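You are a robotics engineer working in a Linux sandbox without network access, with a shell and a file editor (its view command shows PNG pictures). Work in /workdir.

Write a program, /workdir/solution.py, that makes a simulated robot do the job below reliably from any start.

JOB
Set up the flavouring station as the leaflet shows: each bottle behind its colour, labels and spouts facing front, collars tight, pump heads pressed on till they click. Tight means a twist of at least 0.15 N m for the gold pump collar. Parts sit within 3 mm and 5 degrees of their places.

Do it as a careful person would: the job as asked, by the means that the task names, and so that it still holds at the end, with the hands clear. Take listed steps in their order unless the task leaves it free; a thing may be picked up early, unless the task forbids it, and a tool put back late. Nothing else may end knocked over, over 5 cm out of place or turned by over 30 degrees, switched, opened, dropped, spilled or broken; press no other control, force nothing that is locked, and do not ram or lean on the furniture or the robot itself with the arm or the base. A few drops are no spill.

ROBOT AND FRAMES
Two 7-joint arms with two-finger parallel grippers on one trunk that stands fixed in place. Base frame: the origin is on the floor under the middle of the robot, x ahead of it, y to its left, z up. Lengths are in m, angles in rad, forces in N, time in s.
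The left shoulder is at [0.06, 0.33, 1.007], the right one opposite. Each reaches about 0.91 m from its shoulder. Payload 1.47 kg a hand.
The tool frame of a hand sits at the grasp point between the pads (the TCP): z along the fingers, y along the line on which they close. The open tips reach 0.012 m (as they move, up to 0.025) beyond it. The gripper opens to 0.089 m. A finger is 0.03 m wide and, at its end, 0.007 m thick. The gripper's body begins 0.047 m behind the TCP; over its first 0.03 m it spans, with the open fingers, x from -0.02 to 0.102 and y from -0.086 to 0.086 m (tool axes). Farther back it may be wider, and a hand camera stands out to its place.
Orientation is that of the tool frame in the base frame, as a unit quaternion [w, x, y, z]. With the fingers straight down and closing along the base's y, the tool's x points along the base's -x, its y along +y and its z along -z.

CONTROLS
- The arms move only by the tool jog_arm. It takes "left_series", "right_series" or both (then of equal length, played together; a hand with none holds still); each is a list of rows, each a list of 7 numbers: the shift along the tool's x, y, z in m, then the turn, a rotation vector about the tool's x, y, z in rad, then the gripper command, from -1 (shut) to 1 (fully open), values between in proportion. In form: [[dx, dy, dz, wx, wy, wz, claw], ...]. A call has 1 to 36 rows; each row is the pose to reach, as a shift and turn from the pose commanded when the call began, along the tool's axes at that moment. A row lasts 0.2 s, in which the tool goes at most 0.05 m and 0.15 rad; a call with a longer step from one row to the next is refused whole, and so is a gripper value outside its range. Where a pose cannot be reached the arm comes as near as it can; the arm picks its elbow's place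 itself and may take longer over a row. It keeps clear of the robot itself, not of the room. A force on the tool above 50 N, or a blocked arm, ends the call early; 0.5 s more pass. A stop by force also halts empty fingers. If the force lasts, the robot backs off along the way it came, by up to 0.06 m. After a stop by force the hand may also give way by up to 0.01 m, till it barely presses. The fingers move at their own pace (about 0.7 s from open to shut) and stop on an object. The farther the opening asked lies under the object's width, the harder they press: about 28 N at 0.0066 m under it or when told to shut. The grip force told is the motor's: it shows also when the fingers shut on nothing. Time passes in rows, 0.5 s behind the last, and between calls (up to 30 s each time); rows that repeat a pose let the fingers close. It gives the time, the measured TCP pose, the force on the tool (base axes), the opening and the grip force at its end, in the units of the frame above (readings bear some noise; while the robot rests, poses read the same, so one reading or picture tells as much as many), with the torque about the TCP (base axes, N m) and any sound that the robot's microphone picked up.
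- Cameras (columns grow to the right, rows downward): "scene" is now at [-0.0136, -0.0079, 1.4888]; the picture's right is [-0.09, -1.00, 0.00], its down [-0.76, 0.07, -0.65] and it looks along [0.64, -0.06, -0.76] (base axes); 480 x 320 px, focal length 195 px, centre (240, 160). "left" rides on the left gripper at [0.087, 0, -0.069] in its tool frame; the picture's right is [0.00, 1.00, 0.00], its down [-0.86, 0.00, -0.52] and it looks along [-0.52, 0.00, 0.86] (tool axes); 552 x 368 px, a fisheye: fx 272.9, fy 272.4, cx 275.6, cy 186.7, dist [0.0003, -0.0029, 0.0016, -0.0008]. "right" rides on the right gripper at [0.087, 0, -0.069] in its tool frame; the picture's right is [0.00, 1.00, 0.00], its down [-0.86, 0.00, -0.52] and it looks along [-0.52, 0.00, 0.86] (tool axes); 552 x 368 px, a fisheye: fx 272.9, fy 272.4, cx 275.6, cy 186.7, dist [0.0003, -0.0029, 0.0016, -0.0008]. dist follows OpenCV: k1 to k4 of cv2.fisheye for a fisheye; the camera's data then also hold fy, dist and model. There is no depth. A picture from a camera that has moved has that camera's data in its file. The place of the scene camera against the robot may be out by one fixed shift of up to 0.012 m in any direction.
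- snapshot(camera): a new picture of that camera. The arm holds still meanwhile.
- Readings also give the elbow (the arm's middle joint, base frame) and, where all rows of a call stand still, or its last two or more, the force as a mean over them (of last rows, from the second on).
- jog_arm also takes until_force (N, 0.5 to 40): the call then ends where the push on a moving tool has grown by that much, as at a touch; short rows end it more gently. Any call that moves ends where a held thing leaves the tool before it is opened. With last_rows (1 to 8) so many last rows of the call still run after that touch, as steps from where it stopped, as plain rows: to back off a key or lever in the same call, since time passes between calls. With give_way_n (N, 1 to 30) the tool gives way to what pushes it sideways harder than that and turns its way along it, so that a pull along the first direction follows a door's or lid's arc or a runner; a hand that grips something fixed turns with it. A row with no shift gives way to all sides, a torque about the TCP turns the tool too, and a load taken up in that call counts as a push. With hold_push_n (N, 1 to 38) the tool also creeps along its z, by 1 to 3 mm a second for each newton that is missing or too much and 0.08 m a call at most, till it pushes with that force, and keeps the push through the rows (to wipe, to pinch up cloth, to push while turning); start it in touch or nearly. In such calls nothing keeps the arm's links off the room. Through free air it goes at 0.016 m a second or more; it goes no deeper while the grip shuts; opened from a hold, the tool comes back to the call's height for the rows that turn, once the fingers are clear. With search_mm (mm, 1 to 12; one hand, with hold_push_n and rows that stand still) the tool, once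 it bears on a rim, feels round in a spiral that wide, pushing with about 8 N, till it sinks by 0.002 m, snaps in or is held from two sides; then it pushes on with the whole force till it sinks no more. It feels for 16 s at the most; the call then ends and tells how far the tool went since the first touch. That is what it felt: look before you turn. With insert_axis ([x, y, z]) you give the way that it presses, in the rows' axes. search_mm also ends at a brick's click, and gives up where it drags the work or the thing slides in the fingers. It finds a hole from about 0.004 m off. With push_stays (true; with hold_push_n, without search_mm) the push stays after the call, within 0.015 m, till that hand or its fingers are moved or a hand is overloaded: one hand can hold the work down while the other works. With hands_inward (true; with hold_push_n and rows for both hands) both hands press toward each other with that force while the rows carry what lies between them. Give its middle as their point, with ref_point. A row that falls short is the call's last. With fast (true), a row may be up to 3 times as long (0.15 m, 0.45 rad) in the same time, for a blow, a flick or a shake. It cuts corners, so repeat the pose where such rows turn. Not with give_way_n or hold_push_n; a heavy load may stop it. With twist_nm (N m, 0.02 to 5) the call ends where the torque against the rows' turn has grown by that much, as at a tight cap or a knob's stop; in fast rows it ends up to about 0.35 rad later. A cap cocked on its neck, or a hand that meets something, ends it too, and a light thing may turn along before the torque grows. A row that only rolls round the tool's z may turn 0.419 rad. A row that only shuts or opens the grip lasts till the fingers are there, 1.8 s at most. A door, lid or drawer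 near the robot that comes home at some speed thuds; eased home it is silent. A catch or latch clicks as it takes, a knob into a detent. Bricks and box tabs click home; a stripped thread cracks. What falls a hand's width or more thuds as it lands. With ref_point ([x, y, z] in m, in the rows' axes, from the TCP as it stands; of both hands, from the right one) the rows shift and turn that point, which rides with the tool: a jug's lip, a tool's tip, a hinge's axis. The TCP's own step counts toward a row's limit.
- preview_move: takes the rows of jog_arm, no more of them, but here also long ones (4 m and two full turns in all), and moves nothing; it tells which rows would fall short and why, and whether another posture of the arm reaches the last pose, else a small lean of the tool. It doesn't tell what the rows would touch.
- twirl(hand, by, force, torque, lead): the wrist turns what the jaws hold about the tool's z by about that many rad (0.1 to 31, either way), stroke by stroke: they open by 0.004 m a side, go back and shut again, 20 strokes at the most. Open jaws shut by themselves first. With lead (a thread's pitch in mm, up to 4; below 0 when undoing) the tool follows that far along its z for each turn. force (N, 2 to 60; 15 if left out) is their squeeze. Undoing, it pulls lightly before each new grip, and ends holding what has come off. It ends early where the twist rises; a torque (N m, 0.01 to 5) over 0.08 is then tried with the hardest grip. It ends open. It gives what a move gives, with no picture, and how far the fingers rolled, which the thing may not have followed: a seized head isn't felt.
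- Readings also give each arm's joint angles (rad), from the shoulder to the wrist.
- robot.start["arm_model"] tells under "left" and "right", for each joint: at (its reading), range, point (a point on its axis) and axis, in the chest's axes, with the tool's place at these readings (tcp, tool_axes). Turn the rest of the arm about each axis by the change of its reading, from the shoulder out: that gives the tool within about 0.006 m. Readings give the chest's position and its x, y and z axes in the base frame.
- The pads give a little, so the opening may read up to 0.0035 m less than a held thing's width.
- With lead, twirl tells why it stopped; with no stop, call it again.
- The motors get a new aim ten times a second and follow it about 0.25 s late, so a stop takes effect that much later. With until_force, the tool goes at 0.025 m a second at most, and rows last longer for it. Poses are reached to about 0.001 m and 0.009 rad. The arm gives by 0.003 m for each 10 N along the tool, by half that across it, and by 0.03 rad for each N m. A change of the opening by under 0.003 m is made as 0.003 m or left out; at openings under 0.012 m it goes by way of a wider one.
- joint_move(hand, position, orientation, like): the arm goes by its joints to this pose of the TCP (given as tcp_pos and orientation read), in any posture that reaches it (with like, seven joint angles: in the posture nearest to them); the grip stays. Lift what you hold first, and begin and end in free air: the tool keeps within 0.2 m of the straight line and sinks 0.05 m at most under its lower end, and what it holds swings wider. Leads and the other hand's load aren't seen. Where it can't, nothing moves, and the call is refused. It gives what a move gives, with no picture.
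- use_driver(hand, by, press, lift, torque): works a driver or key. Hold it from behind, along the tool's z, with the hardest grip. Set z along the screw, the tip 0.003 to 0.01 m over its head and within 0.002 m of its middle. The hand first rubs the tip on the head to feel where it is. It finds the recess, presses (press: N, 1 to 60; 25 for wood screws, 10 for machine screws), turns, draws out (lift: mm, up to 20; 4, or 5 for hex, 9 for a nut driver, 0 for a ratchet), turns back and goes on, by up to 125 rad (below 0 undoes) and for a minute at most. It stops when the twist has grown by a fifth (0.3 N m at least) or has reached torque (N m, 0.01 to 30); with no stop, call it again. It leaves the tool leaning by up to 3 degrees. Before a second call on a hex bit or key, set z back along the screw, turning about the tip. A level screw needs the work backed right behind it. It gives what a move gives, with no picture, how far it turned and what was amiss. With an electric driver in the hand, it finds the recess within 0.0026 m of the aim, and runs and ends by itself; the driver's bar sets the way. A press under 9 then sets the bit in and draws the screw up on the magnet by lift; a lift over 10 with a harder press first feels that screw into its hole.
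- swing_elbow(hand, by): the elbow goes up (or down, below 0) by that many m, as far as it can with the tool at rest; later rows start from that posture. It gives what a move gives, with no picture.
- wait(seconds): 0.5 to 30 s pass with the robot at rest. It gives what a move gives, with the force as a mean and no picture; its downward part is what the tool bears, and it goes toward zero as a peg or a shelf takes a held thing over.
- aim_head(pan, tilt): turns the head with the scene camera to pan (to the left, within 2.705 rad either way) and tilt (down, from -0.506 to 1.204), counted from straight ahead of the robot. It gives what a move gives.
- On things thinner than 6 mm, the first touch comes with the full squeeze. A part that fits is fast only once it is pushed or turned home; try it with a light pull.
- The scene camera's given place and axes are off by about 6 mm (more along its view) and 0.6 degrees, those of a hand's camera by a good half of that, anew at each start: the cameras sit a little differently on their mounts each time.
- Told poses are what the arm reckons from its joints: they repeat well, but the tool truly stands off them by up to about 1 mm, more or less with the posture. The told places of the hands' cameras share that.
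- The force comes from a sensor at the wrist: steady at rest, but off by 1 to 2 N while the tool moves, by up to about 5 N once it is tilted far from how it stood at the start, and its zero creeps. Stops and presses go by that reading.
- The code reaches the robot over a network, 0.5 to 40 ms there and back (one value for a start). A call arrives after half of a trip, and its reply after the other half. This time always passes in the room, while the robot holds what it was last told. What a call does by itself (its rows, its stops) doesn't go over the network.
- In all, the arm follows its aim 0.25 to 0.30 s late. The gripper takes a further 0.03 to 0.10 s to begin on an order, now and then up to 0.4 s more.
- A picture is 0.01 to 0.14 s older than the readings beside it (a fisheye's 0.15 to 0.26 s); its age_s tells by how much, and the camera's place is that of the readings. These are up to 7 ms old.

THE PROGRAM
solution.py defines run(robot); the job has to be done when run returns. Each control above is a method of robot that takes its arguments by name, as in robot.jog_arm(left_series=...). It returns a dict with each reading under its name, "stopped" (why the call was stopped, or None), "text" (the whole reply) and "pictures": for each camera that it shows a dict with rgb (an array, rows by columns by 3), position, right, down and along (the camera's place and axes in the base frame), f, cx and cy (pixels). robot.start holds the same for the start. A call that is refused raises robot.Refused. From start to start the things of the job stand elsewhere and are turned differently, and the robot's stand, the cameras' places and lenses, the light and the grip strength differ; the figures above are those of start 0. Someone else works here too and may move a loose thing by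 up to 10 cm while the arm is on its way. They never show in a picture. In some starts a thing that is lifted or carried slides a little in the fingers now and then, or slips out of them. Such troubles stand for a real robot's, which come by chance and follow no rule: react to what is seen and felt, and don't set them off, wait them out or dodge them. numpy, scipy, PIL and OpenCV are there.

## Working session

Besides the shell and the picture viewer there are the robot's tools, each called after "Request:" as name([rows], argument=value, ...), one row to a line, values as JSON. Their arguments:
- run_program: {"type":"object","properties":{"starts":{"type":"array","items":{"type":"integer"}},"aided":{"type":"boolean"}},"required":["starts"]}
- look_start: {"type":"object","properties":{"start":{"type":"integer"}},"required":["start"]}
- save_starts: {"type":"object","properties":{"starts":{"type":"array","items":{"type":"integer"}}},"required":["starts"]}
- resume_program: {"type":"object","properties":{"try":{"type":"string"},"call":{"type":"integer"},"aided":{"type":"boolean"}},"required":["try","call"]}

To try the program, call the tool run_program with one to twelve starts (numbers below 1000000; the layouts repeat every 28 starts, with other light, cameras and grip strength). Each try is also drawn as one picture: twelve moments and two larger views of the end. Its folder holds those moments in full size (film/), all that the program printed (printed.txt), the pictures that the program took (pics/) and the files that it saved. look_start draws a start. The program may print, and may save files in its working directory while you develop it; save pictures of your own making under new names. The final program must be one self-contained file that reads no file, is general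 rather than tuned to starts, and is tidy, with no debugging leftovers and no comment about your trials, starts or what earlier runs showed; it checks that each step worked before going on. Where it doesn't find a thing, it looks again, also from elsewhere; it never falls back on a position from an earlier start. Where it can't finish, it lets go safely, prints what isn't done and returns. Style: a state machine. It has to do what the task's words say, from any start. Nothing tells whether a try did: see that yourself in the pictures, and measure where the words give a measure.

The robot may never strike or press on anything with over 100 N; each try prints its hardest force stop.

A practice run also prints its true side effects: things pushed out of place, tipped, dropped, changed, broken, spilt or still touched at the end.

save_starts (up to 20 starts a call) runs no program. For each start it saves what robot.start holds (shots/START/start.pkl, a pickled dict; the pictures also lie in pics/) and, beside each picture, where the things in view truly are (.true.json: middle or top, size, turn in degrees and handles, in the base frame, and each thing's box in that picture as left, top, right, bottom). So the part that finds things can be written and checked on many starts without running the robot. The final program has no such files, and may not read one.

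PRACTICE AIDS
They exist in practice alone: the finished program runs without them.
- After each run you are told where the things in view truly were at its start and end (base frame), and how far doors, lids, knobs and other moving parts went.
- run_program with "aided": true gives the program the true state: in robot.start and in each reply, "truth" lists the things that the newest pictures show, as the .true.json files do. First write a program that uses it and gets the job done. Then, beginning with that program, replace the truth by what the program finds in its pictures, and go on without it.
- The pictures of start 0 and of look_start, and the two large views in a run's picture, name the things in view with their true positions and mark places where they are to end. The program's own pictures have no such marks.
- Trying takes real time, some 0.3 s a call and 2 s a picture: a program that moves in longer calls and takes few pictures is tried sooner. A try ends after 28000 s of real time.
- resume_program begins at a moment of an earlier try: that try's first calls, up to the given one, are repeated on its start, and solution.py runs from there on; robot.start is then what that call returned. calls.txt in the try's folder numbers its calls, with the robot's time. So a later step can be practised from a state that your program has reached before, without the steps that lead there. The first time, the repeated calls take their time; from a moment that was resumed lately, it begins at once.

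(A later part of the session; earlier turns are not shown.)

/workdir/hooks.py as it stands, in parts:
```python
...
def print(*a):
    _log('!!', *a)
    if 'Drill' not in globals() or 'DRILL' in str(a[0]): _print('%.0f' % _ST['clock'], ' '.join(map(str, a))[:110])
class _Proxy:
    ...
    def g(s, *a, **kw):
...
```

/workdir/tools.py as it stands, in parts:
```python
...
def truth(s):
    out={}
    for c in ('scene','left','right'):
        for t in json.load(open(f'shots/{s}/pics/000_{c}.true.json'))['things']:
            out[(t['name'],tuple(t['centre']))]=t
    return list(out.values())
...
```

```bash
cd /workdir && sed -n 370,730p src/p6_job.py
```

```text
    def check_hold(self):
        if not max(self.width - 4.5, 1) < self.arm.opening / MM < self.width + 3:
            raise Trouble(f"the fingers do not hold the {self.part.kind.name}")

    def over_seat(self, back, up):
        seat = self.seat(self.step, fast=False)
        return shifted(seat, self.stand[:3, :3] @ (-back * MM, 0, up * MM)) @ inverse(self.in_hand)

    def bring(self):
        """Carries the part to the stand, low over the table for as long as it can, and looks at its place."""
        arm, kind = self.arm, self.part.kind
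        if kind in SETS:
            self.travel(self.over_seat(kind.seat[0] - BENCH[0], 60 - kind.seat[1]))
        self.travel(self.over_seat(kind.approach[0], kind.mouth + (20 if kind.corner else 24)))
        self.check_hold()
        view = arm.view()
        share, frame = self.see_stand(view)
        if share < 0.35 and not self.setbacks:
            raise Trouble("the stand is not where it was")
        if share > 0.65 and kind in BOTTLES.values():
            self.note_stand(frame)
        for back in kind.approach[1:]:
            arm.glide(self.over_seat(back, kind.mouth + 14))
            view = arm.view()
        self.see_target(view)
        return self.tuck if kind.corner else self.insert

    def hover(self, place):
        """Takes the held part to a pose near by, keeping to the higher of the two levels."""
        arm = self.arm
        goal = place @ inverse(self.in_hand)
        rise = goal[2, 3] - arm.aim[2, 3]
        arm.go(shifted(arm.aim, rise * UP) if rise > 0 else shifted(goal, -rise * UP), goal, pace=0.02, within=0.8 * MM)
        self.check_hold()

    def dip(self, forward, aside):
        """Dips a near corner of a flat part into its recess, some mm off the two walls, feels for these,
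        and lays the part level along them. Tells whether it went in."""
        arm, kind = self.arm, self.part.kind
        side = np.sign(ahead(arm.aim)[1]) or 1
        corner = np.array([-kind.corner[0], side * kind.corner[1], 0]) * MM

        def place(forward, aside, depth, pitch, roll):
            shift = np.array([forward, -side * aside, kind.mouth - depth]) * MM
            return self.target @ pose(shift) @ pivot(corner, turn(y=-pitch * DEG) @ turn(x=-side * roll * DEG))

        def jams(*stage):
            return arm.feel([place(*stage) @ inverse(self.in_hand)], 7, MM) or arm.rest()[2] > idle[2] + 2
        self.hover(place(forward, aside, -14, 10, 2.2))
        idle = arm.rest()
        way = not jams(forward, aside, 3.5, 10, 2.2) and arm.nudge(side * self.target[:3, 1], 2 * aside + 2)
        if not way:
            return False
        aside -= way - 0.7
        way = not jams(forward, aside, 3.5, 10, 0) and arm.nudge(-self.target[:3, 0], 2 * forward + 2)
        if not way or jams(forward - way, aside, 3.5, 0, 0):
            return False
        arm.feel([place(forward - way + 0.7, aside + 0.5, depth, 0, 0) @ inverse(self.in_hand)
                  for depth in (4, kind.mouth + 3)], 4, MM)
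        return self.height() < kind.home * MM

    def tuck(self):
        if self.dip(3.5, 5) or self.dip(5.5, 9):
            return self.release
        raise Trouble(f"the {self.part.kind.name} does not go into its place")

    def takes_stem(self):
        """Presses lightly on the head; tells whether it sinks onto the pump's stem."""
        before = self.height()
        self.arm.lower(19 * MM, 26, MM)
        return self.arm.clicked or before - self.height() > 1.8 * MM

    def insert(self):
        """Lowers the part into its place; where it catches, lifts it a little and tries round about."""
        arm, kind = self.arm, self.part.kind
        clear = (kind.mouth + 24) * MM
        for x, y in PROBES:
            self.hover(shifted(self.target, (x * MM, y * MM, clear)))
            if self.height() < 35 * MM or not arm.lower(self.height() - 22 * MM, 3.5, 3 * MM):
                arm.lower(self.height() + 6 * MM, 3.5, 1.5 * MM)
            self.check_hold()
            clear = self.height() + 6 * MM
            if self.height() < kind.home * MM and (kind is not HEAD or self.takes_stem()):
                self.part.mounted = kind in (COLLAR, HEAD)
                self.part.frame = self.target
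                return {COLLAR: self.regrip, HEAD: self.press}.get(kind, self.release)
        raise Trouble(f"the {kind.name} catches {self.height() / MM:.0f} mm above its place")

    def regrip(self):
        """Lets the collar settle on the neck, to take it anew in the grip that suits turning."""
        self.let_go()
        return self.locate

    def twist(self, axis):
        """The torque on the hand about the upright through a point."""
        return (self.arm.torque + np.cross(self.arm.tool[:3, 3] - axis, self.arm.force))[2]

    def holds_twist(self, axis, idle):
        """Turns on by single degrees; tells whether the twist at rest rises to that of a tight collar."""
        for _ in range(8):
            self.arm.rest()
            if self.twist(axis) - idle > TIGHT:
                return True
            self.arm.play([pivot(axis, turn(z=-1 * DEG)) @ self.arm.aim])
        return False

    def tighten(self):
        """Screws the collar down stroke by stroke, the last turns slowly, till it is tight."""
        arm, collar = self.arm, self.part
        axis, most = collar.frame[:3, 3], collar.turned + 1.5 * THREAD_ANGLE

        def turned(tool, angle):
            """A tool pose screwed along the thread; below zero is on."""
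            return shifted(pivot(axis, turn(z=angle)) @ tool, THREAD_LENGTH * angle / THREAD_ANGLE * UP)

        def sweep_to(tool, angle, pace):
            return [turned(tool, part) for part in np.linspace(0, angle, int(abs(angle) / pace) + 2)[1:]]
        while collar.turned < most:
            sunk = THREAD_LENGTH * min(collar.turned / THREAD_ANGLE, 1)
            collar.frame = pose(np.r_[axis[:2], self.seat(self.step, fast=False)[2, 3] - sunk])
            start = collar.frame @ self.grip
            back = heading(start @ inverse(arm.aim))
            if back > 5 * DEG:
                arm.fingers(COLLAR.opening * MM)
                arm.play(sweep_to(arm.aim, back, 7 * DEG))
            arm.go(start, within=MM)
            arm.fingers(SHUT)
            self.check_hold()
            idle = self.twist(axis)
            pace = (6 if collar.turned + self.stroke < 0.93 * THREAD_ANGLE else 2) * DEG
            stop = arm.play(sweep_to(shifted(start, -0.8 * MM * UP), -self.stroke, pace), twist_nm=0.2)
            tight = stop and self.holds_twist(axis, idle)
            angle = heading(start @ inverse(arm.tool))
            if tight and collar.turned + angle < 0.8 * THREAD_ANGLE:
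                arm.play(sweep_to(arm.aim, angle, 6 * DEG), twist_nm=0.5)
                raise Trouble("the collar binds before it is down")
            collar.turned += angle
            if tight:
                return self.release
        raise Trouble("the collar does not get tight")

    def press(self):
        """Presses the head on with the fingers that hold it."""
        arm = self.arm
        for _ in range(3):
            if not arm.clicked:
                arm.lower(8 * MM, 30, MM)
        clicked = arm.clicked
        arm.ease()
        if clicked:
            return self.release
        self.let_go()
        return self.push

    def push(self):
        """Presses on the top of a head with shut fingers, till it clicks or is found to be down."""
        arm = self.arm
        top = pose(self.target[:2, 3].tolist() + [self.seat(self.step)[2, 3] + HEAD_HEIGHT], (self.target @ self.put)[:3, :3])
        down = top @ pose((14.5 * MM, 0, 2.1 * MM - finger_tip(SHUT)))
        self.travel(shifted(down, 35 * MM * UP))
        arm.fingers(SHUT)
        arm.go(shifted(down, 22 * MM * UP), within=MM)
        if not arm.lower(28 * MM, 3.5, 1.5 * MM):
            self.part.mounted = False
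            raise Trouble("the head is not on the pump")
        for _ in range(6):
            if not arm.clicked and arm.force[2] < 45:
                arm.lower(10 * MM, 30, MM)
        home = arm.clicked or arm.tool[2, 3] < down[2, 3] + 2 * MM
        arm.ease()
        arm.go(shifted(arm.aim, 30 * MM * UP))
        if not home:
            raise Trouble("the head does not click")
        return self.tick_off

    def let_go(self):
        arm = self.arm
        arm.fingers(max(self.opening * MM, arm.asked))
        self.in_hand = None
        arm.play(arm.path([shifted(arm.aim, 50 * MM * UP)], 0.02))

    def release(self):
        self.part.frame = self.seat(self.step)
        self.let_go()
        return self.tick_off if self.part.mounted else self.verify

    def verify(self):
        """Looks whether the part is in its place; in doubt, from other sides too."""
        arm, kind, seat = self.arm, self.part.kind, self.seat(self.step)
        others, direction = self.scene(self.part), ahead(arm.aim)
        for aside in (0, 1, -1):
            if kind.corner:
                view = self.look_at(seat[:3, 3] - (0.09, 0, 0), 0.24, (0, 60 * aside, 0))
                share, frame = fit([view], kind.solids, seat, (2, 2, 2, 0.5, 2, 1), others, (3, 2, 2))
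            else:
                self.travel(lookout(arm, kind, seat, turn(z=20 * aside * DEG) @ direction))
                share, frame = self.recognise(arm.view(), kind, seat, 3 * MM, others)
            if share > 0.45 and distance(frame, seat) < 7 * MM and lean(frame) < 5 * DEG:
                return self.tick_off
        raise Trouble(f"the {kind.name} does not sit in its place")

    def tick_off(self):
        self.loose.remove(self.part)
        self.done.append(self.step)
        self.part = self.last = None
        self.setbacks, self.balks, self.tried = 0, 0, []
        for arm in self.arms:
            arm.handicap = 0
        return self.choose

    # -- states that follow a setback

    def lay_down(self):
        """Lowers the held part at its refuge till it rests on something."""
        clear = (self.part.kind.lift[2] + 10) * MM + SLIDE
        self.travel(shifted(self.refuge, clear * UP))
        if self.arm.lower(clear + 6 * MM, 3.5, 2 * MM):
            self.arm.ease()
        self.part.frame = self.held

    def free_hand(self):
        """Sets down what is held, or notes where it was lost, and gets the fingers clear."""
        arm, part = self.arm, self.part
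        if self.holding and not part.mounted:
            arm.rest()
            part.frame = self.held
            if arm.opening > MM:
                arm.play(arm.path([shifted(arm.aim, (arm.tool[2, 3] - arm.aim[2, 3] + 15 * MM) * UP)], 0.01))
                self.lay_down()
        if part:
            self.let_go()

    def recover(self):
        """Takes up the step afresh, with a new look at the stand and for the part."""
        if self.layout is None:
            return self.find_stand
        self.arm.handicap += 10 * (self.setbacks > 2)
        self.free_hand()
        part, self.part = self.part, None
        self.check_stand()
        if part is None:
            return self.choose if self.step is None or self.waiting(self.step[0]) else self.seek
        if part.mounted:
            return self.choose
        self.forget(part)
        if not part.touched:
            self.survey(np.r_[self.last[:2], self.stand[2, 3]], [part.kind])
        return self.seek if self.missing(part.kind) else self.choose

    def forget(self, part):
        self.loose.remove(part)
        self.last = part.frame[:3, 3]

    def seek(self):
        """Looks for a part that may lie in any way: first where it was last, then all over the table.
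        The more has been looked at, the less sure it needs to be of the best find."""
        kind, inspected, best = self.step[0], [], (0, None)
        bar = 0.6 if kind in BOTTLES.values() else 0.78
        for points in self.suspects(kind, self.zone(kind.zone) if self.last is None else self.last):
            bar = max(bar - 0.04, 0.45)
            for point in points:
                if best[0] < bar and all(np.linalg.norm(point - other) > 0.015 for other in inspected):
                    inspected.append(point)
                    best = max(best, self.inspect(kind, point), key=by_first)
            if best[0] >= bar:
                self.part = Part(kind, best[1], touched=True)
                self.loose.append(self.part)
                return self.judge
        print(f"a {kind.name} is nowhere to be seen")
        return self.choose if self.waiting(kind) else self.give_up

    def judge(self):
        """Decides what to do with a part that has been found again. One that balks too often is taken another way."""
        part, kind = self.part, self.part.kind
        seat, angle = self.seat(self.step, fast=False), skew(kind, part.frame)
        x, y, z = part.frame[:3, 3]
        rest = min(self.stand[2, 3] + np.array([0, 4, kind.rests]) * MM, key=lambda rest: abs(z - rest))
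        if lean(part.frame) > 5 * DEG:
            return self.pick_up
        if distance(part.frame, seat) < 4 * MM and abs(angle - skew(kind, seat)) < 4 * DEG:
            part.frame = self.target = seat
            part.mounted = kind in (COLLAR, HEAD)
            return self.choose if part.mounted else self.tick_off
        if abs(z - rest) < 3 * MM and abs(angle) < 30 * DEG and self.balks % 4 < 3:
            part.frame = pose((x, y, rest), turn(z=angle))
            return self.choose
        return self.pick_up

    def clasp(self, take):
        """Feels its way down to a tool pose and shuts the fingers, which get longer as they do so."""
        arm, part = self.arm, self.part
        clear = bounds(part.kind.solids, part.frame)[1][2] - foot(finger_shape(self.width * MM), take) + 10 * MM
        growth = (finger_tip(self.width * MM) - finger_tip(self.opening * MM)) * np.cos(tilt_of(take))
        self.travel(shifted(take, (clear + 20 * MM) * UP))
        arm.fingers(self.opening * MM)
        arm.go(shifted(take, clear * UP), within=MM)
        rise = 0
        if arm.lower(clear - 6 * MM, 5, 3 * MM) or arm.lower(growth + 8 * MM, 5, MM):
            arm.ease()
            rise = arm.tool[2, 3] + growth - take[2, 3]
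        if rise > 7 * MM:
            raise Trouble(f"the fingers met something on the way to the {part.kind.name}")
        arm.go(shifted(take, rise * UP), pace=0.01)
        arm.fingers(SHUT)
        self.check_hold()

    def pick_up(self):
        """Takes a part as it lies and sets it down in a better way. A pump goes straight to its bottle."""
        part, kind, seat = self.part, self.part.kind, self.seat(self.step)
        self.setbacks += 1
        if self.setbacks > MOST_SETBACKS:
            return self.give_up
        arm, take, land, self.width, settled = choose_regrasp(
            self.arms, kind, part.frame, self.bench[:3, 3], seat, cloud(self.scene(part)), self.tried)
        self.tried.append(take)
        self.opening = self.width + CLASP_PLAY
        self.take_arm(arm)
        self.clasp(take)
        self.in_hand = inverse(arm.tool) @ settled
        direct = kind is PUMP and lean(land @ self.in_hand) < 45 * DEG
        if direct:
            self.in_hand = self.in_hand @ pose(axes=turn(z=heading(seat) - heading(land @ self.in_hand)))
        self.refuge = take if direct else land
        self.lift(kind.lift[2] * UP)
        if direct:
            return self.bring
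        self.lay_down()
        self.let_go()
        self.forget(part)
        self.part = None
        return self.seek

    def give_up(self):
        for step in STEPS:
            if step not in self.done:
                print(f"not done: {title(step)}")
        try:
            self.free_hand()
            if self.layout is not None:
                self.park()
        except (Trouble, self.robot.Refused) as trouble:
            print(f"the hand is not clear: {trouble}")
        return None

    def finish(self):
        self.park()
        return None


def run(robot):
    Station(robot).run()
```

```bash
cd /workdir && cat drill.py hooks.py mk.sh mkd.sh build.sh /tmp/ed1.py; cat mock.py; ls runs | tail -30
```

```text
# ======== drop drill (development only): the whole job, with parts let fall on the way
class Drill(Station):
    ODDS = dict(n=.6, g=.6, b=.3, p=.5, c=.35, h=.5); TIGHTEN = True
    def __init__(s, robot):
        super().__init__(robot)
        s.rng = np.random.default_rng(int(abs(robot.start['left_tcp_pos'][0] + robot.start['right_tcp_pos'][1]) * 1e4) + s.SEED)
        s.drops = [st for st, w in zip(STEPS, 'ngbbbbppppcccchhhh') if s.rng.uniform() < s.ODDS[w]]
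        s.skipped, s.fuse, s.open_case = [], None, False
        for arm in s.arms: s.patch(arm)
    SEED = 0
    step = property(lambda s: next((st for st in STEPS if st not in s.done and st not in s.skipped), None))
    def patch(s, arm):
        plain = arm.hop
        def hop(goal, joints):
            if s.fuse is not None and s.holding:
                d = distance(arm.tool, goal)
                if d > s.fuse:
                    q = arm.joints + (joints - arm.joints) * max(s.fuse - 0.03, 0) / d; s.fuse = None; s.drops.remove(s.step); s.open_case = True
                    plain(arm.chain.forward(q)[0], q); way = unit(goal[:3, 3] - arm.aim[:3, 3]) * min(0.04, distance(goal, arm.aim))
                    _log('DROP', title(s.step), carry(inverse(s.stand), s.held[:3, 3]) * 1e3)
                    arm.play([shifted(arm.aim, way * k / 3) for k in (1, 2, 3, 3)], [arm.opening + 0.012] * 4); arm.rest(); arm.fingers(SHUT)
                    raise Trouble('drill drop')
                s.fuse -= d
            plain(goal, joints)
        arm.hop = hop
    def bring(s):
        s.fuse = s.rng.uniform(0, 0.5 if s.step[0] in SETS else 0.4) if s.step in s.drops else None
        try: return Station.bring(s)
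        finally: s.fuse = None
    def regrip(s): return Station.regrip(s) if s.TIGHTEN else s.release
    def tick_off(s):
        if s.open_case: print('DRILL OK', title(s.step), s.setbacks)
        s.open_case = False
        return Station.tick_off(s)
    def seek(s):
        r = Station.seek(s)
        return s.give_up if r == s.choose else r
    def give_up(s):
        if s.step is None or s.layout is None: return None
        try: s.free_hand()
        except Exception as e: print('free', e)
        print('DRILL FAILED', title(s.step), s.setbacks); i = STEPS.index(s.step)
        s.skipped += STEPS[:2] if i == 0 else [s.step] if i == 1 else STEPS[i::4]
        if s.part in s.loose: s.part.kind = copy(s.part.kind)
        s.part = s.last = s.in_hand = None; s.setbacks, s.balks, s.tried, s.open_case = 0, 0, [], False
        for a in s.arms: a.handicap = 0
        return s.choose


# ======== development hooks (not part of the final program)
import pickle as _pk, time as _tm, traceback as _tb
np.set_printoptions(precision=1, suppress=True, linewidth=220)
_LOG = open('log.txt', 'w'); _PICS = []; _ST = {'state': '', 'truth': [], 'clock': 0, 'n': 0}
_print = print
def _log(*a): _print(*a, file=_LOG, flush=True)
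def print(*a):
    _log('!!', *a)
    if 'Drill' not in globals() or 'DRILL' in str(a[0]): _print('%.0f' % _ST['clock'], ' '.join(map(str, a))[:110])
class _Proxy:
    def __init__(s, r): s._r = r; s.start = r.start; s.Refused = r.Refused
    def __getattr__(s, k):
        def call(**kw):
            r = getattr(s._r, k)(**kw); _ST['n'] += 1; _ST['clock'] = r.get('clock', _ST['clock'])
            if k == 'snapshot':
                _ST['truth'] = r.get('truth') or []; S = _ST['S']; arm = S.arms[kw['camera'] == 'right']
                p = dict(r['pictures'][kw['camera']]); p.update(tag=_ST['state'], note=_ST.get('note'), layout=S.layout, step=S.step and STEPS.index(S.step), cam=kw['camera'], truth=r.get('truth'), tcp=arm.tool[:3, 3], R=arm.tool[:3, :3], opening=arm.opening,
                    told=arm.mount_told, mount=arm.mount, stand=S.stand, in_hand=S.in_hand, done=[STEPS.index(d) for d in S.done], loose=[(q.kind.name, q.frame) for q in S.loose], part=S.part and (S.part.kind.name, S.part.frame))
                p['rgb'] = cv2.imencode('.png', p['rgb'])[1]; _PICS.append(p); _log('  #%d pic %d' % (_ST['n'], len(_PICS) - 1))
            else:
                h = kw.get('hand') or ('left' if 'left_series' in kw else 'right')
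                _log('  #%d %.1f %s %s n=%d %s' % (_ST['n'], _ST['clock'], k[:4], h[0], len(kw.get(h + '_series', [])), {a: b for a, b in kw.items() if a in ('until_force', 'twist_nm', 'hold_push_n', 'search_mm')} or ''),
                     np.array(r[h + '_tcp_pos']) * 1e3, 'F', np.array(r[h + '_wrist_force']), 'T %.2f %.2f %.2f' % tuple(r[h + '_ft_torque']), 'op %.1f' % (r[h + '_opening'] * 1e3), 'J', np.array(r[h + '_joint angles']), (r['stopped'] or '')[:14] if 'changed by as much' in (r['stopped'] or '') else (r['stopped'] or '')[:250], r.get('heard') or '', *['%s=%s' % (a, str(b)[:200]) for a, b in r.items() if not a.startswith(('left_', 'right_', 'chest', 'head pan')) and a not in ('clock', 'stopped', 'text', 'pictures', 'truth', 'heard')])
            return r
        return call
_NAMES = {'drip pan': 'drip pan', 'grate': 'grate', 'orange bottle': 'caramel', 'green bottle': 'mint', 'red bottle': 'cherry', 'blue bottle': 'blueberry', 'pump': 'tube', 'collar': 'collar', 'head': 'head', 'stand': 'syrup stand'}
def _cmp(name, solids, F):
    P = carry(F, np.vstack([s.points for s in solids])); L = np.vstack([s.points for s in solids]); c = carry(F, (L.min(0) + L.max(0)) / 2)
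    T = [t for t in _ST['truth'] if _NAMES[name] in t['name']]
    if not T: return '-'
    t = min(T, key=lambda t: np.linalg.norm(c - t['centre']))
    return '%s dyaw %.1f tilt %.1f/%s' % ((c - t['centre']) * 1e3, (heading(F) / DEG - t['yaw'] - 90 + 180) % 360 - 180, lean(F) / DEG, t['tilt'])
def _wrap(name):
    f = getattr(Station, name)
    def g(s, *a, **kw):
        old = _ST['state']; _ST['state'] = name; t = _tm.process_time()
        if not a and name != 'lay_down': _log(name.upper(), s.step and (s.step[0].name, s.step[1]))
        if name in ('inspect', 'look_twice'): _ST['note'] = a[1 if name == 'inspect' else 0]
        try: r = f(s, *a, **kw)
        finally: _ST['state'] = old
        if name in ('calibrate', 'check_stand', 'note_stand'): _log('  stand', _cmp('stand', STAND, s.stand), *([np.r_[unscrew(q.mount_error)[:3] * 1e3, unscrew(q.mount_error)[3:] / DEG] for q in s.arms] if name == 'calibrate' else []))
        if name == 'survey': _log('  known', [(q.kind.name[:6], (q.frame[:2, 3] * 1e3).round().tolist()) for q in s.loose if q.kind in a[1]])
        if name == 'dip': _log('  dip', r, 'height %.1f' % (s.height() * 1e3))
        if name == 'takes_stem': _log('  takes', r, 'height %.1f' % (s.height() * 1e3))
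        if name == 'see_stand' and s.holding: _log('  carried', _cmp(s.part.kind.name, s.part.kind.solids, s.held))
        if name == 'see_target': _log('  target', (s.target - s.seat(s.step))[:3, 3] * 1e3, _cmp('pump', PUMP.solids, shifted(s.seat((PUMP, s.step[1])), (s.target - s.seat(s.step))[:3, 3])) if s.step[0] in (COLLAR, HEAD) else '')
        if name == 'locate': _log('  part', s.part.kind.name, _cmp(s.part.kind.name, s.part.kind.solids, s.part.frame), s.arm.name, 'tilt %.0f yaw %.0f' % (np.arccos(-s.grip[2, 2]) / DEG, np.arctan2(*ahead(s.grip)[1::-1]) / DEG))
        if name == 'close_in': _log('  seen', _cmp(s.part.kind.name, s.part.kind.solids, s.part.frame))
        if name == 'grasp' and s.holding: s.arm.snapshot(); _log('  lifted', _cmp(s.part.kind.name, s.part.kind.solids, s.held))
        if name == 'inspect': _log('  inspected', a[1] * 1e3, 'share %.2f' % r[0], 'at', carry(inverse(s.stand), carry(r[1], a[0].patch[2] * MM * UP)) * 1e3, 'z', (r[1][:3, 2] * 100).round(), 'x', (r[1][:3, 0] * 100).round(), _cmp(a[0].name, a[0].solids, r[1]))
        if name == 'lay_down': _log('  laid', 'lean %.0f heading %.0f foot %.1f' % (lean(s.held) / DEG, heading(s.held) / DEG, 1e3 * (foot(s.part.kind.solids, s.held) - s.stand[2, 3])))
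        if name == 'tighten': _log('  turned %.0f' % (s.part.turned / DEG))
        if name in ('insert', 'tuck'): _log('  height %.1f' % (s.height() * 1e3))
        if name == 'verify': _log('  placed', s.step[0].name, _cmp(s.step[0].name, s.step[0].solids, s.seat(s.step)))
        if _tm.process_time() - t > 3: _log('  cpu', name, round(_tm.process_time() - t, 1))
        return r
    g.__name__ = name; setattr(Station, name, g)
for _n in 'find_stand calibrate choose locate close_in grasp bring tuck regrip insert tighten press release finish see_stand note_stand check_stand survey dip takes_stem push see_target verify recover give_up seek judge pick_up clasp inspect lay_down look_twice'.split():
    if hasattr(Station, _n): _wrap(_n)
_fit = fit
def fit(view, solids, *a, **k):
    r = _fit(view, solids, *a, **k)
    if _ST['state'] in ('see_stand', 'see_target', 'locate', 'close_in', 'verify'): _log('  share %.2f' % r[0])
    return r
_regrasp = choose_regrasp
def choose_regrasp(arms, kind, frame, *a):
    r = arm, take, land, width, settled = _regrasp(arms, kind, frame, *a); d = lambda T: 'yaw %.0f tilt %.0f' % (np.arctan2(*ahead(T)[1::-1]) / DEG, np.arctan2(T[:3, 2] @ ahead(T), -T[2, 2]) / DEG); L = land @ inverse(take) @ settled
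    _log('  plan', arm.name, 'w', width, d(take), '->', d(land), 'lean %.0f heading %.0f' % (lean(L) / DEG, heading(L) / DEG)); return r
def run(robot):
    S = _ST['S'] = globals().get('Drill', Station)(_Proxy(robot))
    try: S.run()
    except Exception: _log(_tb.format_exc()); _print(_tb.format_exc()[-600:])
    finally: [_pk.dump(_PICS[i:i + 60], open('pics%d.pkl' % (i // 60), 'wb')) for i in range(0, len(_PICS), 60)]; _print('done', len(S.done), 'of', len(STEPS), 'clock', _ST['clock'])
#!/bin/sh
cd /workdir && ./build.sh && cat sol.py hooks.py > solution.py && python3 -c "import solution"
#!/bin/sh
# drill build: ./mkd.sh 'Drill.ODDS=...; Drill.SEED=1'
cd /workdir && ./build.sh && cat sol.py hooks.py drill.py > solution.py && echo "$1" >> solution.py; python3 -c "import solution"
#!/bin/sh
cd /workdir && cat src/p[0-9]*.py > ${1:-sol.py}
import re
def sub(path, old, new):
    s=open(path).read(); assert s.count(old)==1, (path, old, s.count(old)); open(path,'w').write(s.replace(old,new))
def between(path, a, b, new):
    s=open(path).read(); i=s.index(a); j=s.index(b,i) if b else len(s); open(path,'w').write(s[:i]+new+s[j:])
# kinematic dry run: no pictures, truth stands in for vision
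from dev import *
import sys,time
class Robot:
    class Refused(Exception): pass
    def __init__(s,st):
        s.start=pickle.load(open('shots/%d/start.pkl'%st,'rb')); s.r={k:v for k,v in s.start.items()}; s.r['stopped']=None
        s.ch={h:Chain(s.start['arm_model'][h],s.start['chest position']) for h in('left','right')}
        s.q={h:np.array(s.start[h+'_joint angles']) for h in s.ch}; s.cmd={h:s.ch[h].forward(s.q[h])[0] for h in s.ch}
        s.n=s.hops=0; s.warn=[]; s.S=None; s.elb=0
    def out(s,h):
        T=s.ch[h].forward(s.q[h])[0]; x,y,z,w=Rotation.from_matrix(T[:3,:3]).as_quat(); s.n+=1
        s.r.update({h+'_tcp_pos':T[:3,3],h+'_orientation':[w,x,y,z],h+'_joint angles':s.q[h]})
        q=s.q[h]; s.elb=max(s.elb,(1 if h=='left' else -1)*np.sin(q[0])*np.sin(q[1])*.293)
        if np.abs(q[:6:2]).max()>2 and s.S.layout is not None or abs(q[6])>2.97: s.w('limit %s'%q)
        return dict(s.r)
    def w(s,t): s.warn.append('%s %s %s'%(s.S.step and title(s.S.step),s.S.state,t))
    def joint_move(s,hand,position,orientation,like):
        w,x,y,z=orientation; G=pose(position,Rotation.from_quat([x,y,z,w]).as_matrix()); c=s.ch[hand]; like=np.array(like)
        if distance(c.forward(like)[0],G)>.002: s.w('unreach %s'%G[:3,3])
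        if like[3]<.42 or like[3]>2.92: s.w('J4 %s %s'%(G[:3,3],like))
        A=c.forward(s.q[hand])[0]; F=[c.forward(s.q[hand]+t*(like-s.q[hand]))[0] for t in(.25,.5,.75)]
        dev=max(distance(a,b) for a,b in zip(F,between(A,G,(.25,.5,.75))))
        if dev>.012 and s.S.layout is not None: s.w('dev %.0f %s %s'%(dev*1e3,s.q[hand],like))
        s.q[hand]=like; s.cmd[hand]=G; s.hops+=1; s.r['stopped']=None; return s.out(hand)
    def jog_arm(s,**k):
        h='left' if 'left_series' in k else 'right'; c=s.ch[h]; C=s.cmd[h]; q0=s.q[h]; prev=np.eye(4); s.r['stopped']=None; s.r['heard']=''
        for row in k[h+'_series']:
            d=unscrew(inverse(prev)@screw(np.array(row[:6]))); prev=screw(np.array(row[:6]))
            if np.linalg.norm(d[:3])>.05 or np.linalg.norm(d[3:])>.15: s.w('long row')
            G=C@prev; q=s.q[h]
            for _ in range(8):
                T,J=c.forward(q); e=np.r_[G[:3,3]-T[:3,3],unscrew(G@inverse(T))[3:]]
                q=q+J.T@np.linalg.solve(J@J.T+1e-5*np.eye(6),e)
            if np.abs(q-s.q[h]).max()>.35: s.w('race %.2f %s'%(np.abs(q-s.q[h]).max(),q))
            s.q[h]=q
        s.cmd[h]=G; op=(row[6]+1)/2*FULL_OPENING; S=s.S
        s.r[h+'_opening']=op if op>0 else S.part.kind.width*MM
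        s.r[h+'_ft_torque']=[0,0,0]
        if S.state=='press' and len(S.done)!=15 or S.state=='push' and k.get('until_force')==30: s.r['heard']='snap'
        if S.state=='push' and k.get('until_force')==3.5: s.r['stopped']='touch'
        if 'twist_nm' in k and S.part.turned>1000*DEG: s.r['stopped']='twist'; s.r[h+'_ft_torque']=[0,0,.3]
        return s.out(h)
class M(Station):
    def run(s):
        state=s.find_stand
        while state: s.state=state.__name__; state=state()
    def search_stand(s,v,c): return 1,s.true_stand
    def calibrate(s):
        for arm in s.arms:
            s.take_arm(arm)
            for a in (-32,0,32): arm.glide(arm.facing(carry(s.stand,(-.02,0,.02)),.3,a*DEG))
        s.layout=s.stand
        for kinds in ([PUMP],list(BOTTLES.values())): s.survey(s.zone(kinds[0].zone),kinds)
        return s.choose
    def spot(s,v,kind,c): s.loose+=[p for p in s.all if p.kind is kind]
    def recognise(s,v,k,f,r,o): return 1,f
    def holds_twist(s,a,i): return True
    def takes_stem(s): Station.takes_stem(s); return True
    tl=[]
    def grasp(s):
        s.tl=s.tl+[s.arm.name[0]+'%.0f'%(tilt_of(s.grip)/DEG)+('/%.0f'%(s.stroke/DEG) if s.part.mounted else '')]
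        return Station.grasp(s)
_h=Chain.way
def way(c,a,g):
    p=_h(c,a,g)
    if p is None: r.w('noway %s'%g[:3,3])
    elif len(p)>9: r.w('fallback %d %s %s'%(len(p),a,p[-1]))
    return p
Chain.way=way
S.fit=lambda v,so,f,*a,**k:(1,f)
S.in_sight=lambda *a:True
Arm.nudge=lambda s,d,most:(s.play([shifted(s.aim,d*(most/2)*MM)]),most/2)[1]
Arm.view=lambda s,p=None:None
for st in map(int,sys.argv[1:]):
    T=truth(st); g=lambda n:sorted([t for t in T if n in t['name']],key=lambda t:-t['centre'][1])
    loose=[Part(PAN,tpose(g('drip pan')[0])),Part(GRATE,tpose(g('grate')[0]))]
    for c,n in zip(POCKETS,('caramel','mint','cherry','blueberry')): loose.append(Part(BOTTLES[c],tpose(g(n)[0])))
    loose+=[Part(PUMP,tpose(t)) for t in g('tube')]+[Part(COLLAR,tpose(t)) for t in g('collar')]+[Part(HEAD,shifted(tpose(t),(-.0455,0,0))) for t in g('collar')]
    for q in loose:
        if abs(heading(q.frame))>2: q.frame=q.frame@pose(axes=turn(z=np.pi))
    tg=g('grate')[0]['tilt']
    if tg>3: loose[1].frame=loose[1].frame@pose((0,0,.007))@pose(axes=turn(y=-tg*DEG*(1 if st%4 else -1)))
    if st%2: loose[0].frame=shifted(loose[0].frame,(.03,0,0))
    r=Robot(st); m=r.S=M(r); m.all=loose; m.true_stand=tpose(g('syrup stand')[0]); t0=time.time()
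    try: m.run()
    except Trouble as e: r.w('TROUBLE %s'%e)
    print(st,m.true_stand[:2,3],'gt',tg,'done',len(m.done),'calls',r.n,'hops',r.hops,'elbow out %.2f'%r.elb,' '.join(m.tl)); [print('   '+w,flush=True) for w in r.warn[:4]]
016_start32
016_start33
016_start38
016_start41
016_start44
016_start47
016_start48
016_start53
016_start54
016_start7
017_start12
017_start32
017_start43
017_start56
017_start57
017_start59
017_start61
017_start63
017_start66
017_start69
017_start72
017_start82
018_start1
018_start10
018_start19
018_start2
019_start0
019_start10
019_start19
019_start5
```

```bash
cd /workdir; cat s3.py; cat s12.py; cat dl.sh
```

```text
from dev import *
import time,sys
class R: start=pickle.load(open('shots/0/start.pkl','rb'))
rng=np.random.default_rng(int(sys.argv[1]))
d=lambda T:'yaw %4.0f tilt %3.0f'%(np.arctan2(*ahead(T)[1::-1])/DEG,np.arctan2(T[:3,2]@ahead(T),-T[2,2])/DEG)
for kind,rots in ((HEAD,[(90,0),(-90,0),(180,0),(0,0)]),(COLLAR,[(90,0),(180,0)]),(PUMP,[(88,0)]*3),(BOTTLES['red'],[(90,0),(0,90),(0,0)]),(PAN,[(0,10)]),(GRATE,[(0,10)])):
  for a,b in rots:
    st=Station(R); st.stand=st.layout=pose((rng.uniform(.64,.74),rng.uniform(-.09,.1),.75)); st.done=STEPS[:[s[0] for s in STEPS].index(kind)]
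    F=pose(axes=turn(z=rng.uniform(-3.14,3.14) if not kind.corner else .3)@turn(x=a*DEG)@turn(y=b*DEG)); lo,hi=bounds(kind.solids,F)
    F=shifted(F,carry(st.stand,(rng.uniform(-.19,-.14),rng.uniform(-.15,.15),0))-np.r_[(lo+hi)[:2]/2,lo[2]]); t=time.time()
    for k in range(3):
        try: arm,take,land,w,settled=choose_regrasp(st.arms,kind,F,st.bench[:3,3],st.seat(st.step),cloud(st.scene()),[])
        except Trouble as e: print(kind.name,e); break
        L=land@inverse(take)@settled
        q0=arm.chain.posture(shifted(take,.2*UP)); way=[arm.chain.way(a_,b_) for a_,b_ in ((arm.chain.posture(arm.home),shifted(take,.2*UP)),(q0,shifted(take,.04*UP)),(q0,shifted(land,.2*UP)),(arm.chain.posture(shifted(land,.2*UP)),shifted(land,.05*UP)))]
        print(kind.name[:6],a,b,arm.name[0],'w',w,d(take),'->',d(land),'lean %.0f head %.0f fall %.0f'%(lean(L)/DEG,heading(L)/DEG,1e3*(foot(kind.solids,L)-.75)),[w and len(w) for w in way],'stiff %.0f %.0f'%(stiffness(arm,take),stiffness(arm,land)),'%.0fs'%(time.time()-t))
        F=shifted(L,(.75-foot(kind.solids,L))*UP)
        if lean(L)<.1 and abs(skew(kind,L))<.5: break
from dev import *
import sys,time
C=pickle.load(open('v/strays.pkl','rb'))
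for run,i,name,t,p,q in C[int(sys.argv[1])::2]:
    if len(sys.argv)>2 and sys.argv[2] not in name: continue
    kind=KINDS[name]; V=[pview(p),pview(q)]; t0=time.time()
    sh,F=find_pose(V,kind,p['note'],pscene(p).scene(),p['stand'][2,3]); lo,hi=bounds(kind.solids,np.eye(4)); e=(carry(F,(lo+hi)/2)-t['centre'])*1e3
    bad=np.linalg.norm(e)>5 or abs(lean(F)/DEG-t['tilt'])>8
    print(run[2:].replace('_start','/'),i,name[:6],'%.2f'%sh,'%.0f/%d'%(lean(F)/DEG,t['tilt']),'%.0fs'%(time.time()-t0),'BAD %s'%e.round() if bad else '',end='; ',flush=True)
#!/bin/sh
# digest of a drill log
grep -E '^(DROP|!!|  inspected|  plan|  laid)' runs/$1/log.txt | sed -E "s/ +/ /g; s/\. / /g; s/\.\]/]/g; s/the commanded pose.*//; s/ inspected \[[^]]*\] share/ I/; s/dyaw.*tilt/t/" | awk '!/^ I 0.[0-4]/' | uniq | cut -c1-${W:-150} | sed -n "${2:-1},${3:-60}p"
```

```bash
cd /workdir && cat dev.py | head -80; cat > t_order.py <<'E'
from dev import *
for st in range(28):
    T=truth(st); g=lambda n:[t for t in T if n in t['name']]
    s=np.array(g('syrup stand')[0]['centre'])
    print(st,(s[:2]*1e3).round(),[(n[:2],)+tuple(((np.array(g(n)[0]['centre'])-s)[:2]*1e3).round().astype(int).tolist()) for n in ('caramel','mint','cherry','blueberry')], sorted(int((t['centre'][1]-s[1])*1e3) for t in g('collar')), sorted(int((t['centre'][1]-s[1])*1e3) for t in g('tube')))
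E
OMP_NUM_THREADS=1 python3 t_order.py | head -14
```

```text
from tools import *
import sol as S
from sol import *
np.set_printoptions(precision=2,suppress=True,linewidth=200)
def campose(p): return pose(p['position'],Rotation.from_matrix(np.array([p[k] for k in('right','down','along')]).T).as_matrix())
def told(P,h):
    L=[inverse(pose(p['tcp'],p['R']))@campose(p) for p in P if p['cam']==h]
    return L[0]@screw(np.mean([unscrew(inverse(L[0])@l) for l in L],0))
def view(p,T,M=None): return View(p,T,T if M is None else M,p['opening'])
def tpose(t):
    return pose([*t['centre'][:2],t['foot_top_z'][0]],turn(z=(t['yaw']+90)*DEG))
def find_t(P,name):
    out={}
    for p in P:
        for t in p['truth'] or []:
            if name in t['name']: out[tuple(t['centre'])]=t
    return list(out.values())
def draw(v,items,f=3,roi=None,gamma=0.8,reach=2):
    im=up(np.ascontiguousarray(v.rgb[:,:,::-1]),f); im=(255*(im/255.)**gamma).astype(np.uint8)
    allp=[]
    for solids,frame,others in items:
        o=Outline(v,solids,frame,others); off,c=o.measure(v,reach); allp.append(o.pixels)
        for q,n,d,cc in zip(o.pixels,o.normals,off,c):
            a=((q+.5)*f-.5); col=(0,255,0) if cc>.5 and abs(d)<.5 else (0,255,255) if cc>.5 and abs(d)<1 else (0,0,255)
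            cv2.circle(im,tuple((a*16).astype(int)),16,col,-1,cv2.LINE_AA,4)
    if roi=='auto':
        q=np.vstack(allp)
        if len(q):
            a=np.maximum(q.min(0)-15,0).astype(int); b=(q.max(0)+15).astype(int); im=im[a[1]*f:b[1]*f,a[0]*f:b[0]*f]
    elif roi: im=im[roi[1]*f:roi[3]*f,roi[0]*f:roi[2]*f]
    return im
from scipy.spatial import cKDTree
def bundle(sights,makers,dims,dsig,groups,reaches=(5,4,3,2,2,2)):
    """sights: (view,makerkey,arg,[group keys],place(*xs),others(*xs)); makers[key](dims,arg)->solids; groups: key->sigma array"""
    dims=dict(dims); names=list(dsig); idx={}; n=len(names)
    for k,s in groups.items(): idx[k]=np.arange(n,n+len(s)); n+=len(s)
    sig=np.r_[[dsig[k] for k in names],np.concatenate([np.array(s,float) for s in groups.values()])]
    x=np.zeros(n); d0=dict(dims)
    for reach in reaches:
        cur={**d0,**{k:d0[k]+x[i]*sig[i] for i,k in enumerate(names)}}
        cache={}; rows=[]
        for v,mk,arg,gs,place,others in sights:
            if (mk,arg) not in cache:
                base=makers[mk](cur,arg); pert=[]
                P0=np.vstack([s.points for s in base]); T0=0
                for k in names:
                    sh=makers[mk]({**cur,k:cur[k]+0.1},arg); D=[]
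                    for a,b in zip(base,sh):
                        dd=np.zeros_like(a.points)
                        if True:
                            _,j=cKDTree(np.c_[b.points,0.01*np.abs(b.marks[1])]).query(np.c_[a.points,0.01*np.abs(a.marks[1])])
                            dd=b.points[j]-a.points; dd-=(dd*b.marks[1][j]).sum(1)[:,None]*b.marks[1][j]; dd[np.linalg.norm(dd,axis=1)>0.0003]=0
                        D.append(dd/0.1)
                    pert.append(np.vstack(D))
                cache[mk,arg]=base,cKDTree(P0),pert
            base,tree,pert=cache[mk,arg]
            xs=lambda x:[x[idx[g]]*sig[idx[g]] for g in gs]
            F=place(*xs(x)); o=Outline(v,base,F,others(*xs(x)))
            if len(o.points)<5: continue
            off,c=o.measure(v,reach); j=tree.query(o.points)[1]
            f=lambda F,P:((v.pixels(carry(F,P))-o.pixels)*o.normals).sum(1)
            cols=[];J=[]
            for i,k in enumerate(names): cols.append(i); J.append(f(F,o.points+pert[i][j]*0.01)/0.01*sig[i])
            for g in gs:
                for i in idx[g]:
                    y=x.copy(); y[i]+=0.01; cols.append(i); J.append(f(place(*xs(y)),o.points)/0.01)
            rows.append((np.array(cols),np.array(J).T,-off,c*min(1,40/len(c))/.09,mk))
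        x0=x.copy()
        for scale in (reach,reach/2,reach/4,reach/4):
            H=np.eye(n); g=np.zeros(n); st={}
            for cols,J,r,w,mk in rows:
                e=r+J@(x-x0)[cols]; ww=w/(1+(e/scale)**2)**2
                H[np.ix_(cols,cols)]+=J.T@(ww[:,None]*J); g[cols]+=J.T@(ww*(J@x0[cols]-r)); st.setdefault(mk,[]).append(np.abs(e[w>0]))
            x=np.linalg.solve(H,g)
    sd=np.sqrt(np.diag(np.linalg.inv(H)))*sig
    print({k:'%.2f±%.2f'%(d0[k]+x[i]*sig[i],sd[i]) for i,k in enumerate(names)})
    print({k:(round(np.median(np.concatenate(e)),2),round((np.concatenate(e)<1).mean(),2)) for k,e in st.items()})
    return {**d0,**{k:d0[k]+x[i]*sig[i] for i,k in enumerate(names)}},{k:x[i]*sig[i] for k,i in idx.items()}
def loadrun(name):
    import glob
0 [640. -95.] [('ca', -23, 419), ('mi', -23, 343), ('ch', -23, 267), ('bl', -23, 191)] [191, 267, 343, 419] [-410, -339, -270, -199]
1 [640.  55.] [('ca', -47, 444), ('mi', -46, 368), ('ch', -45, 292), ('bl', -43, 216)] [215, 291, 367, 442] [-419, -349, -279, -209]
2 [640. -95.] [('ca', -42, 448), ('mi', -36, 372), ('ch', -31, 296), ('bl', -26, 220)] [215, 291, 367, 442] [-416, -346, -276, -207]
3 [740.  55.] [('ca', -23, 419), ('mi', -23, 343), ('ch', -23, 267), ('bl', -23, 191)] [191, 267, 343, 419] [-456, -386, -316, -246]
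4 [640.  55.] [('ca', -23, 419), ('mi', -23, 343), ('ch', -23, 267), ('bl', -23, 191)] [191, 267, 343, 419] [-410, -339, -270, -199]
5 [690. 105.] [('ca', -23, 419), ('mi', -23, 343), ('ch', -23, 267), ('bl', -23, 191)] [191, 267, 343, 419] [-412, -341, -272, -202]
6 [740.  55.] [('ca', -23, 419), ('mi', -23, 343), ('ch', -23, 267), ('bl', -23, 191)] [191, 267, 343, 419] [-437, -367, -297, -226]
7 [740.   5.] [('ca', -26, 418), ('mi', -28, 342), ('ch', -31, 267), ('bl', -34, 191)] [193, 269, 345, 421] [-410, -340, -270, -200]
8 [640.   5.] [('ca', -25, 427), ('mi', -26, 351), ('ch', -28, 275), ('bl', -29, 199)] [199, 276, 352, 428] [-419, -349, -279, -209]
9 [640.  55.] [('ca', -38, 426), ('mi', -36, 350), ('ch', -34, 274), ('bl', -31, 198)] [196, 272, 348, 424] [-426, -356, -286, -216]
10 [740. 105.] [('ca', -33, 443), ('mi', -33, 367), ('ch', -33, 291), ('bl', -32, 215)] [214, 290, 366, 442] [-410, -339, -270, -200]
11 [690. -45.] [('ca', -44, 434), ('mi', -39, 359), ('ch', -35, 283), ('bl', -31, 207)] [203, 279, 355, 431] [-410, -340, -270, -200]
12 [740. 105.] [('ca', -29, 423), ('mi', -28, 347), ('ch', -27, 271), ('bl', -26, 195)] [194, 270, 346, 422] [-458, -388, -319, -249]
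13 [732.  56.] [('ca', -30, 434), ('mi', -30, 358), ('ch', -30, 282), ('bl', -29, 206)] [206, 282, 358, 434] [-411, -340, -271, -200]
```

```bash
cd /workdir && sed -n 80,140p dev.py
```

```text
    import glob
    P=sum((pickle.load(open(f,'rb')) for f in sorted(glob.glob(f'runs/{name}/pics*.pkl'),key=lambda f:(len(f),f))),[])
    for p in P: p['rgb']=cv2.imdecode(p['rgb'],1)
    return P
def pview(p): return View(p,p['told'],p['mount'],round(p['opening'],4))
KINDS={k.name:k for k in [PAN,GRATE,PUMP,COLLAR,HEAD,*BOTTLES.values()]}
def show(name,idx,out='v/a.png',n=2,f=1.5):
    P=loadrun(name); cv2.imwrite(out,grid([up(bgr(P[i]),f) for i in idx],n))
def pscene(p):
    st=Station.__new__(Station); st.stand=p['stand']; st.layout=p.get('layout',p['stand']); st.done=[STEPS[i] for i in p['done']]; st.loose=[Part(KINDS[n],f) for n,f in p['loose']]; st.part=st.in_hand=None
    return st
def crop(v,kind,frame,others=(),size=260,marks=True):
    f=4; c=v.pixels(carry(inverse(v.camera)@frame,np.mean(bounds(kind.solids,np.eye(4)),0))); lo,hi=bounds(kind.solids,np.eye(4))
    r=int(0.62*(hi-lo).max()*v.focal[0]/np.linalg.norm(frame[:3,3]-v.camera[:3,3]))+8
    im=draw(v,[(kind.solids,inverse(v.camera)@frame,v.relative(others))] if marks else [],f=f)
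    im=cv2.copyMakeBorder(im,600,600,600,600,0); x,y=(np.clip(c,0,v.size)*f+600).astype(int); r=min(r*f,590)
    return cv2.resize(im[y-r:y+r,x-r:x+r],(size,size),interpolation=cv2.INTER_AREA)
```

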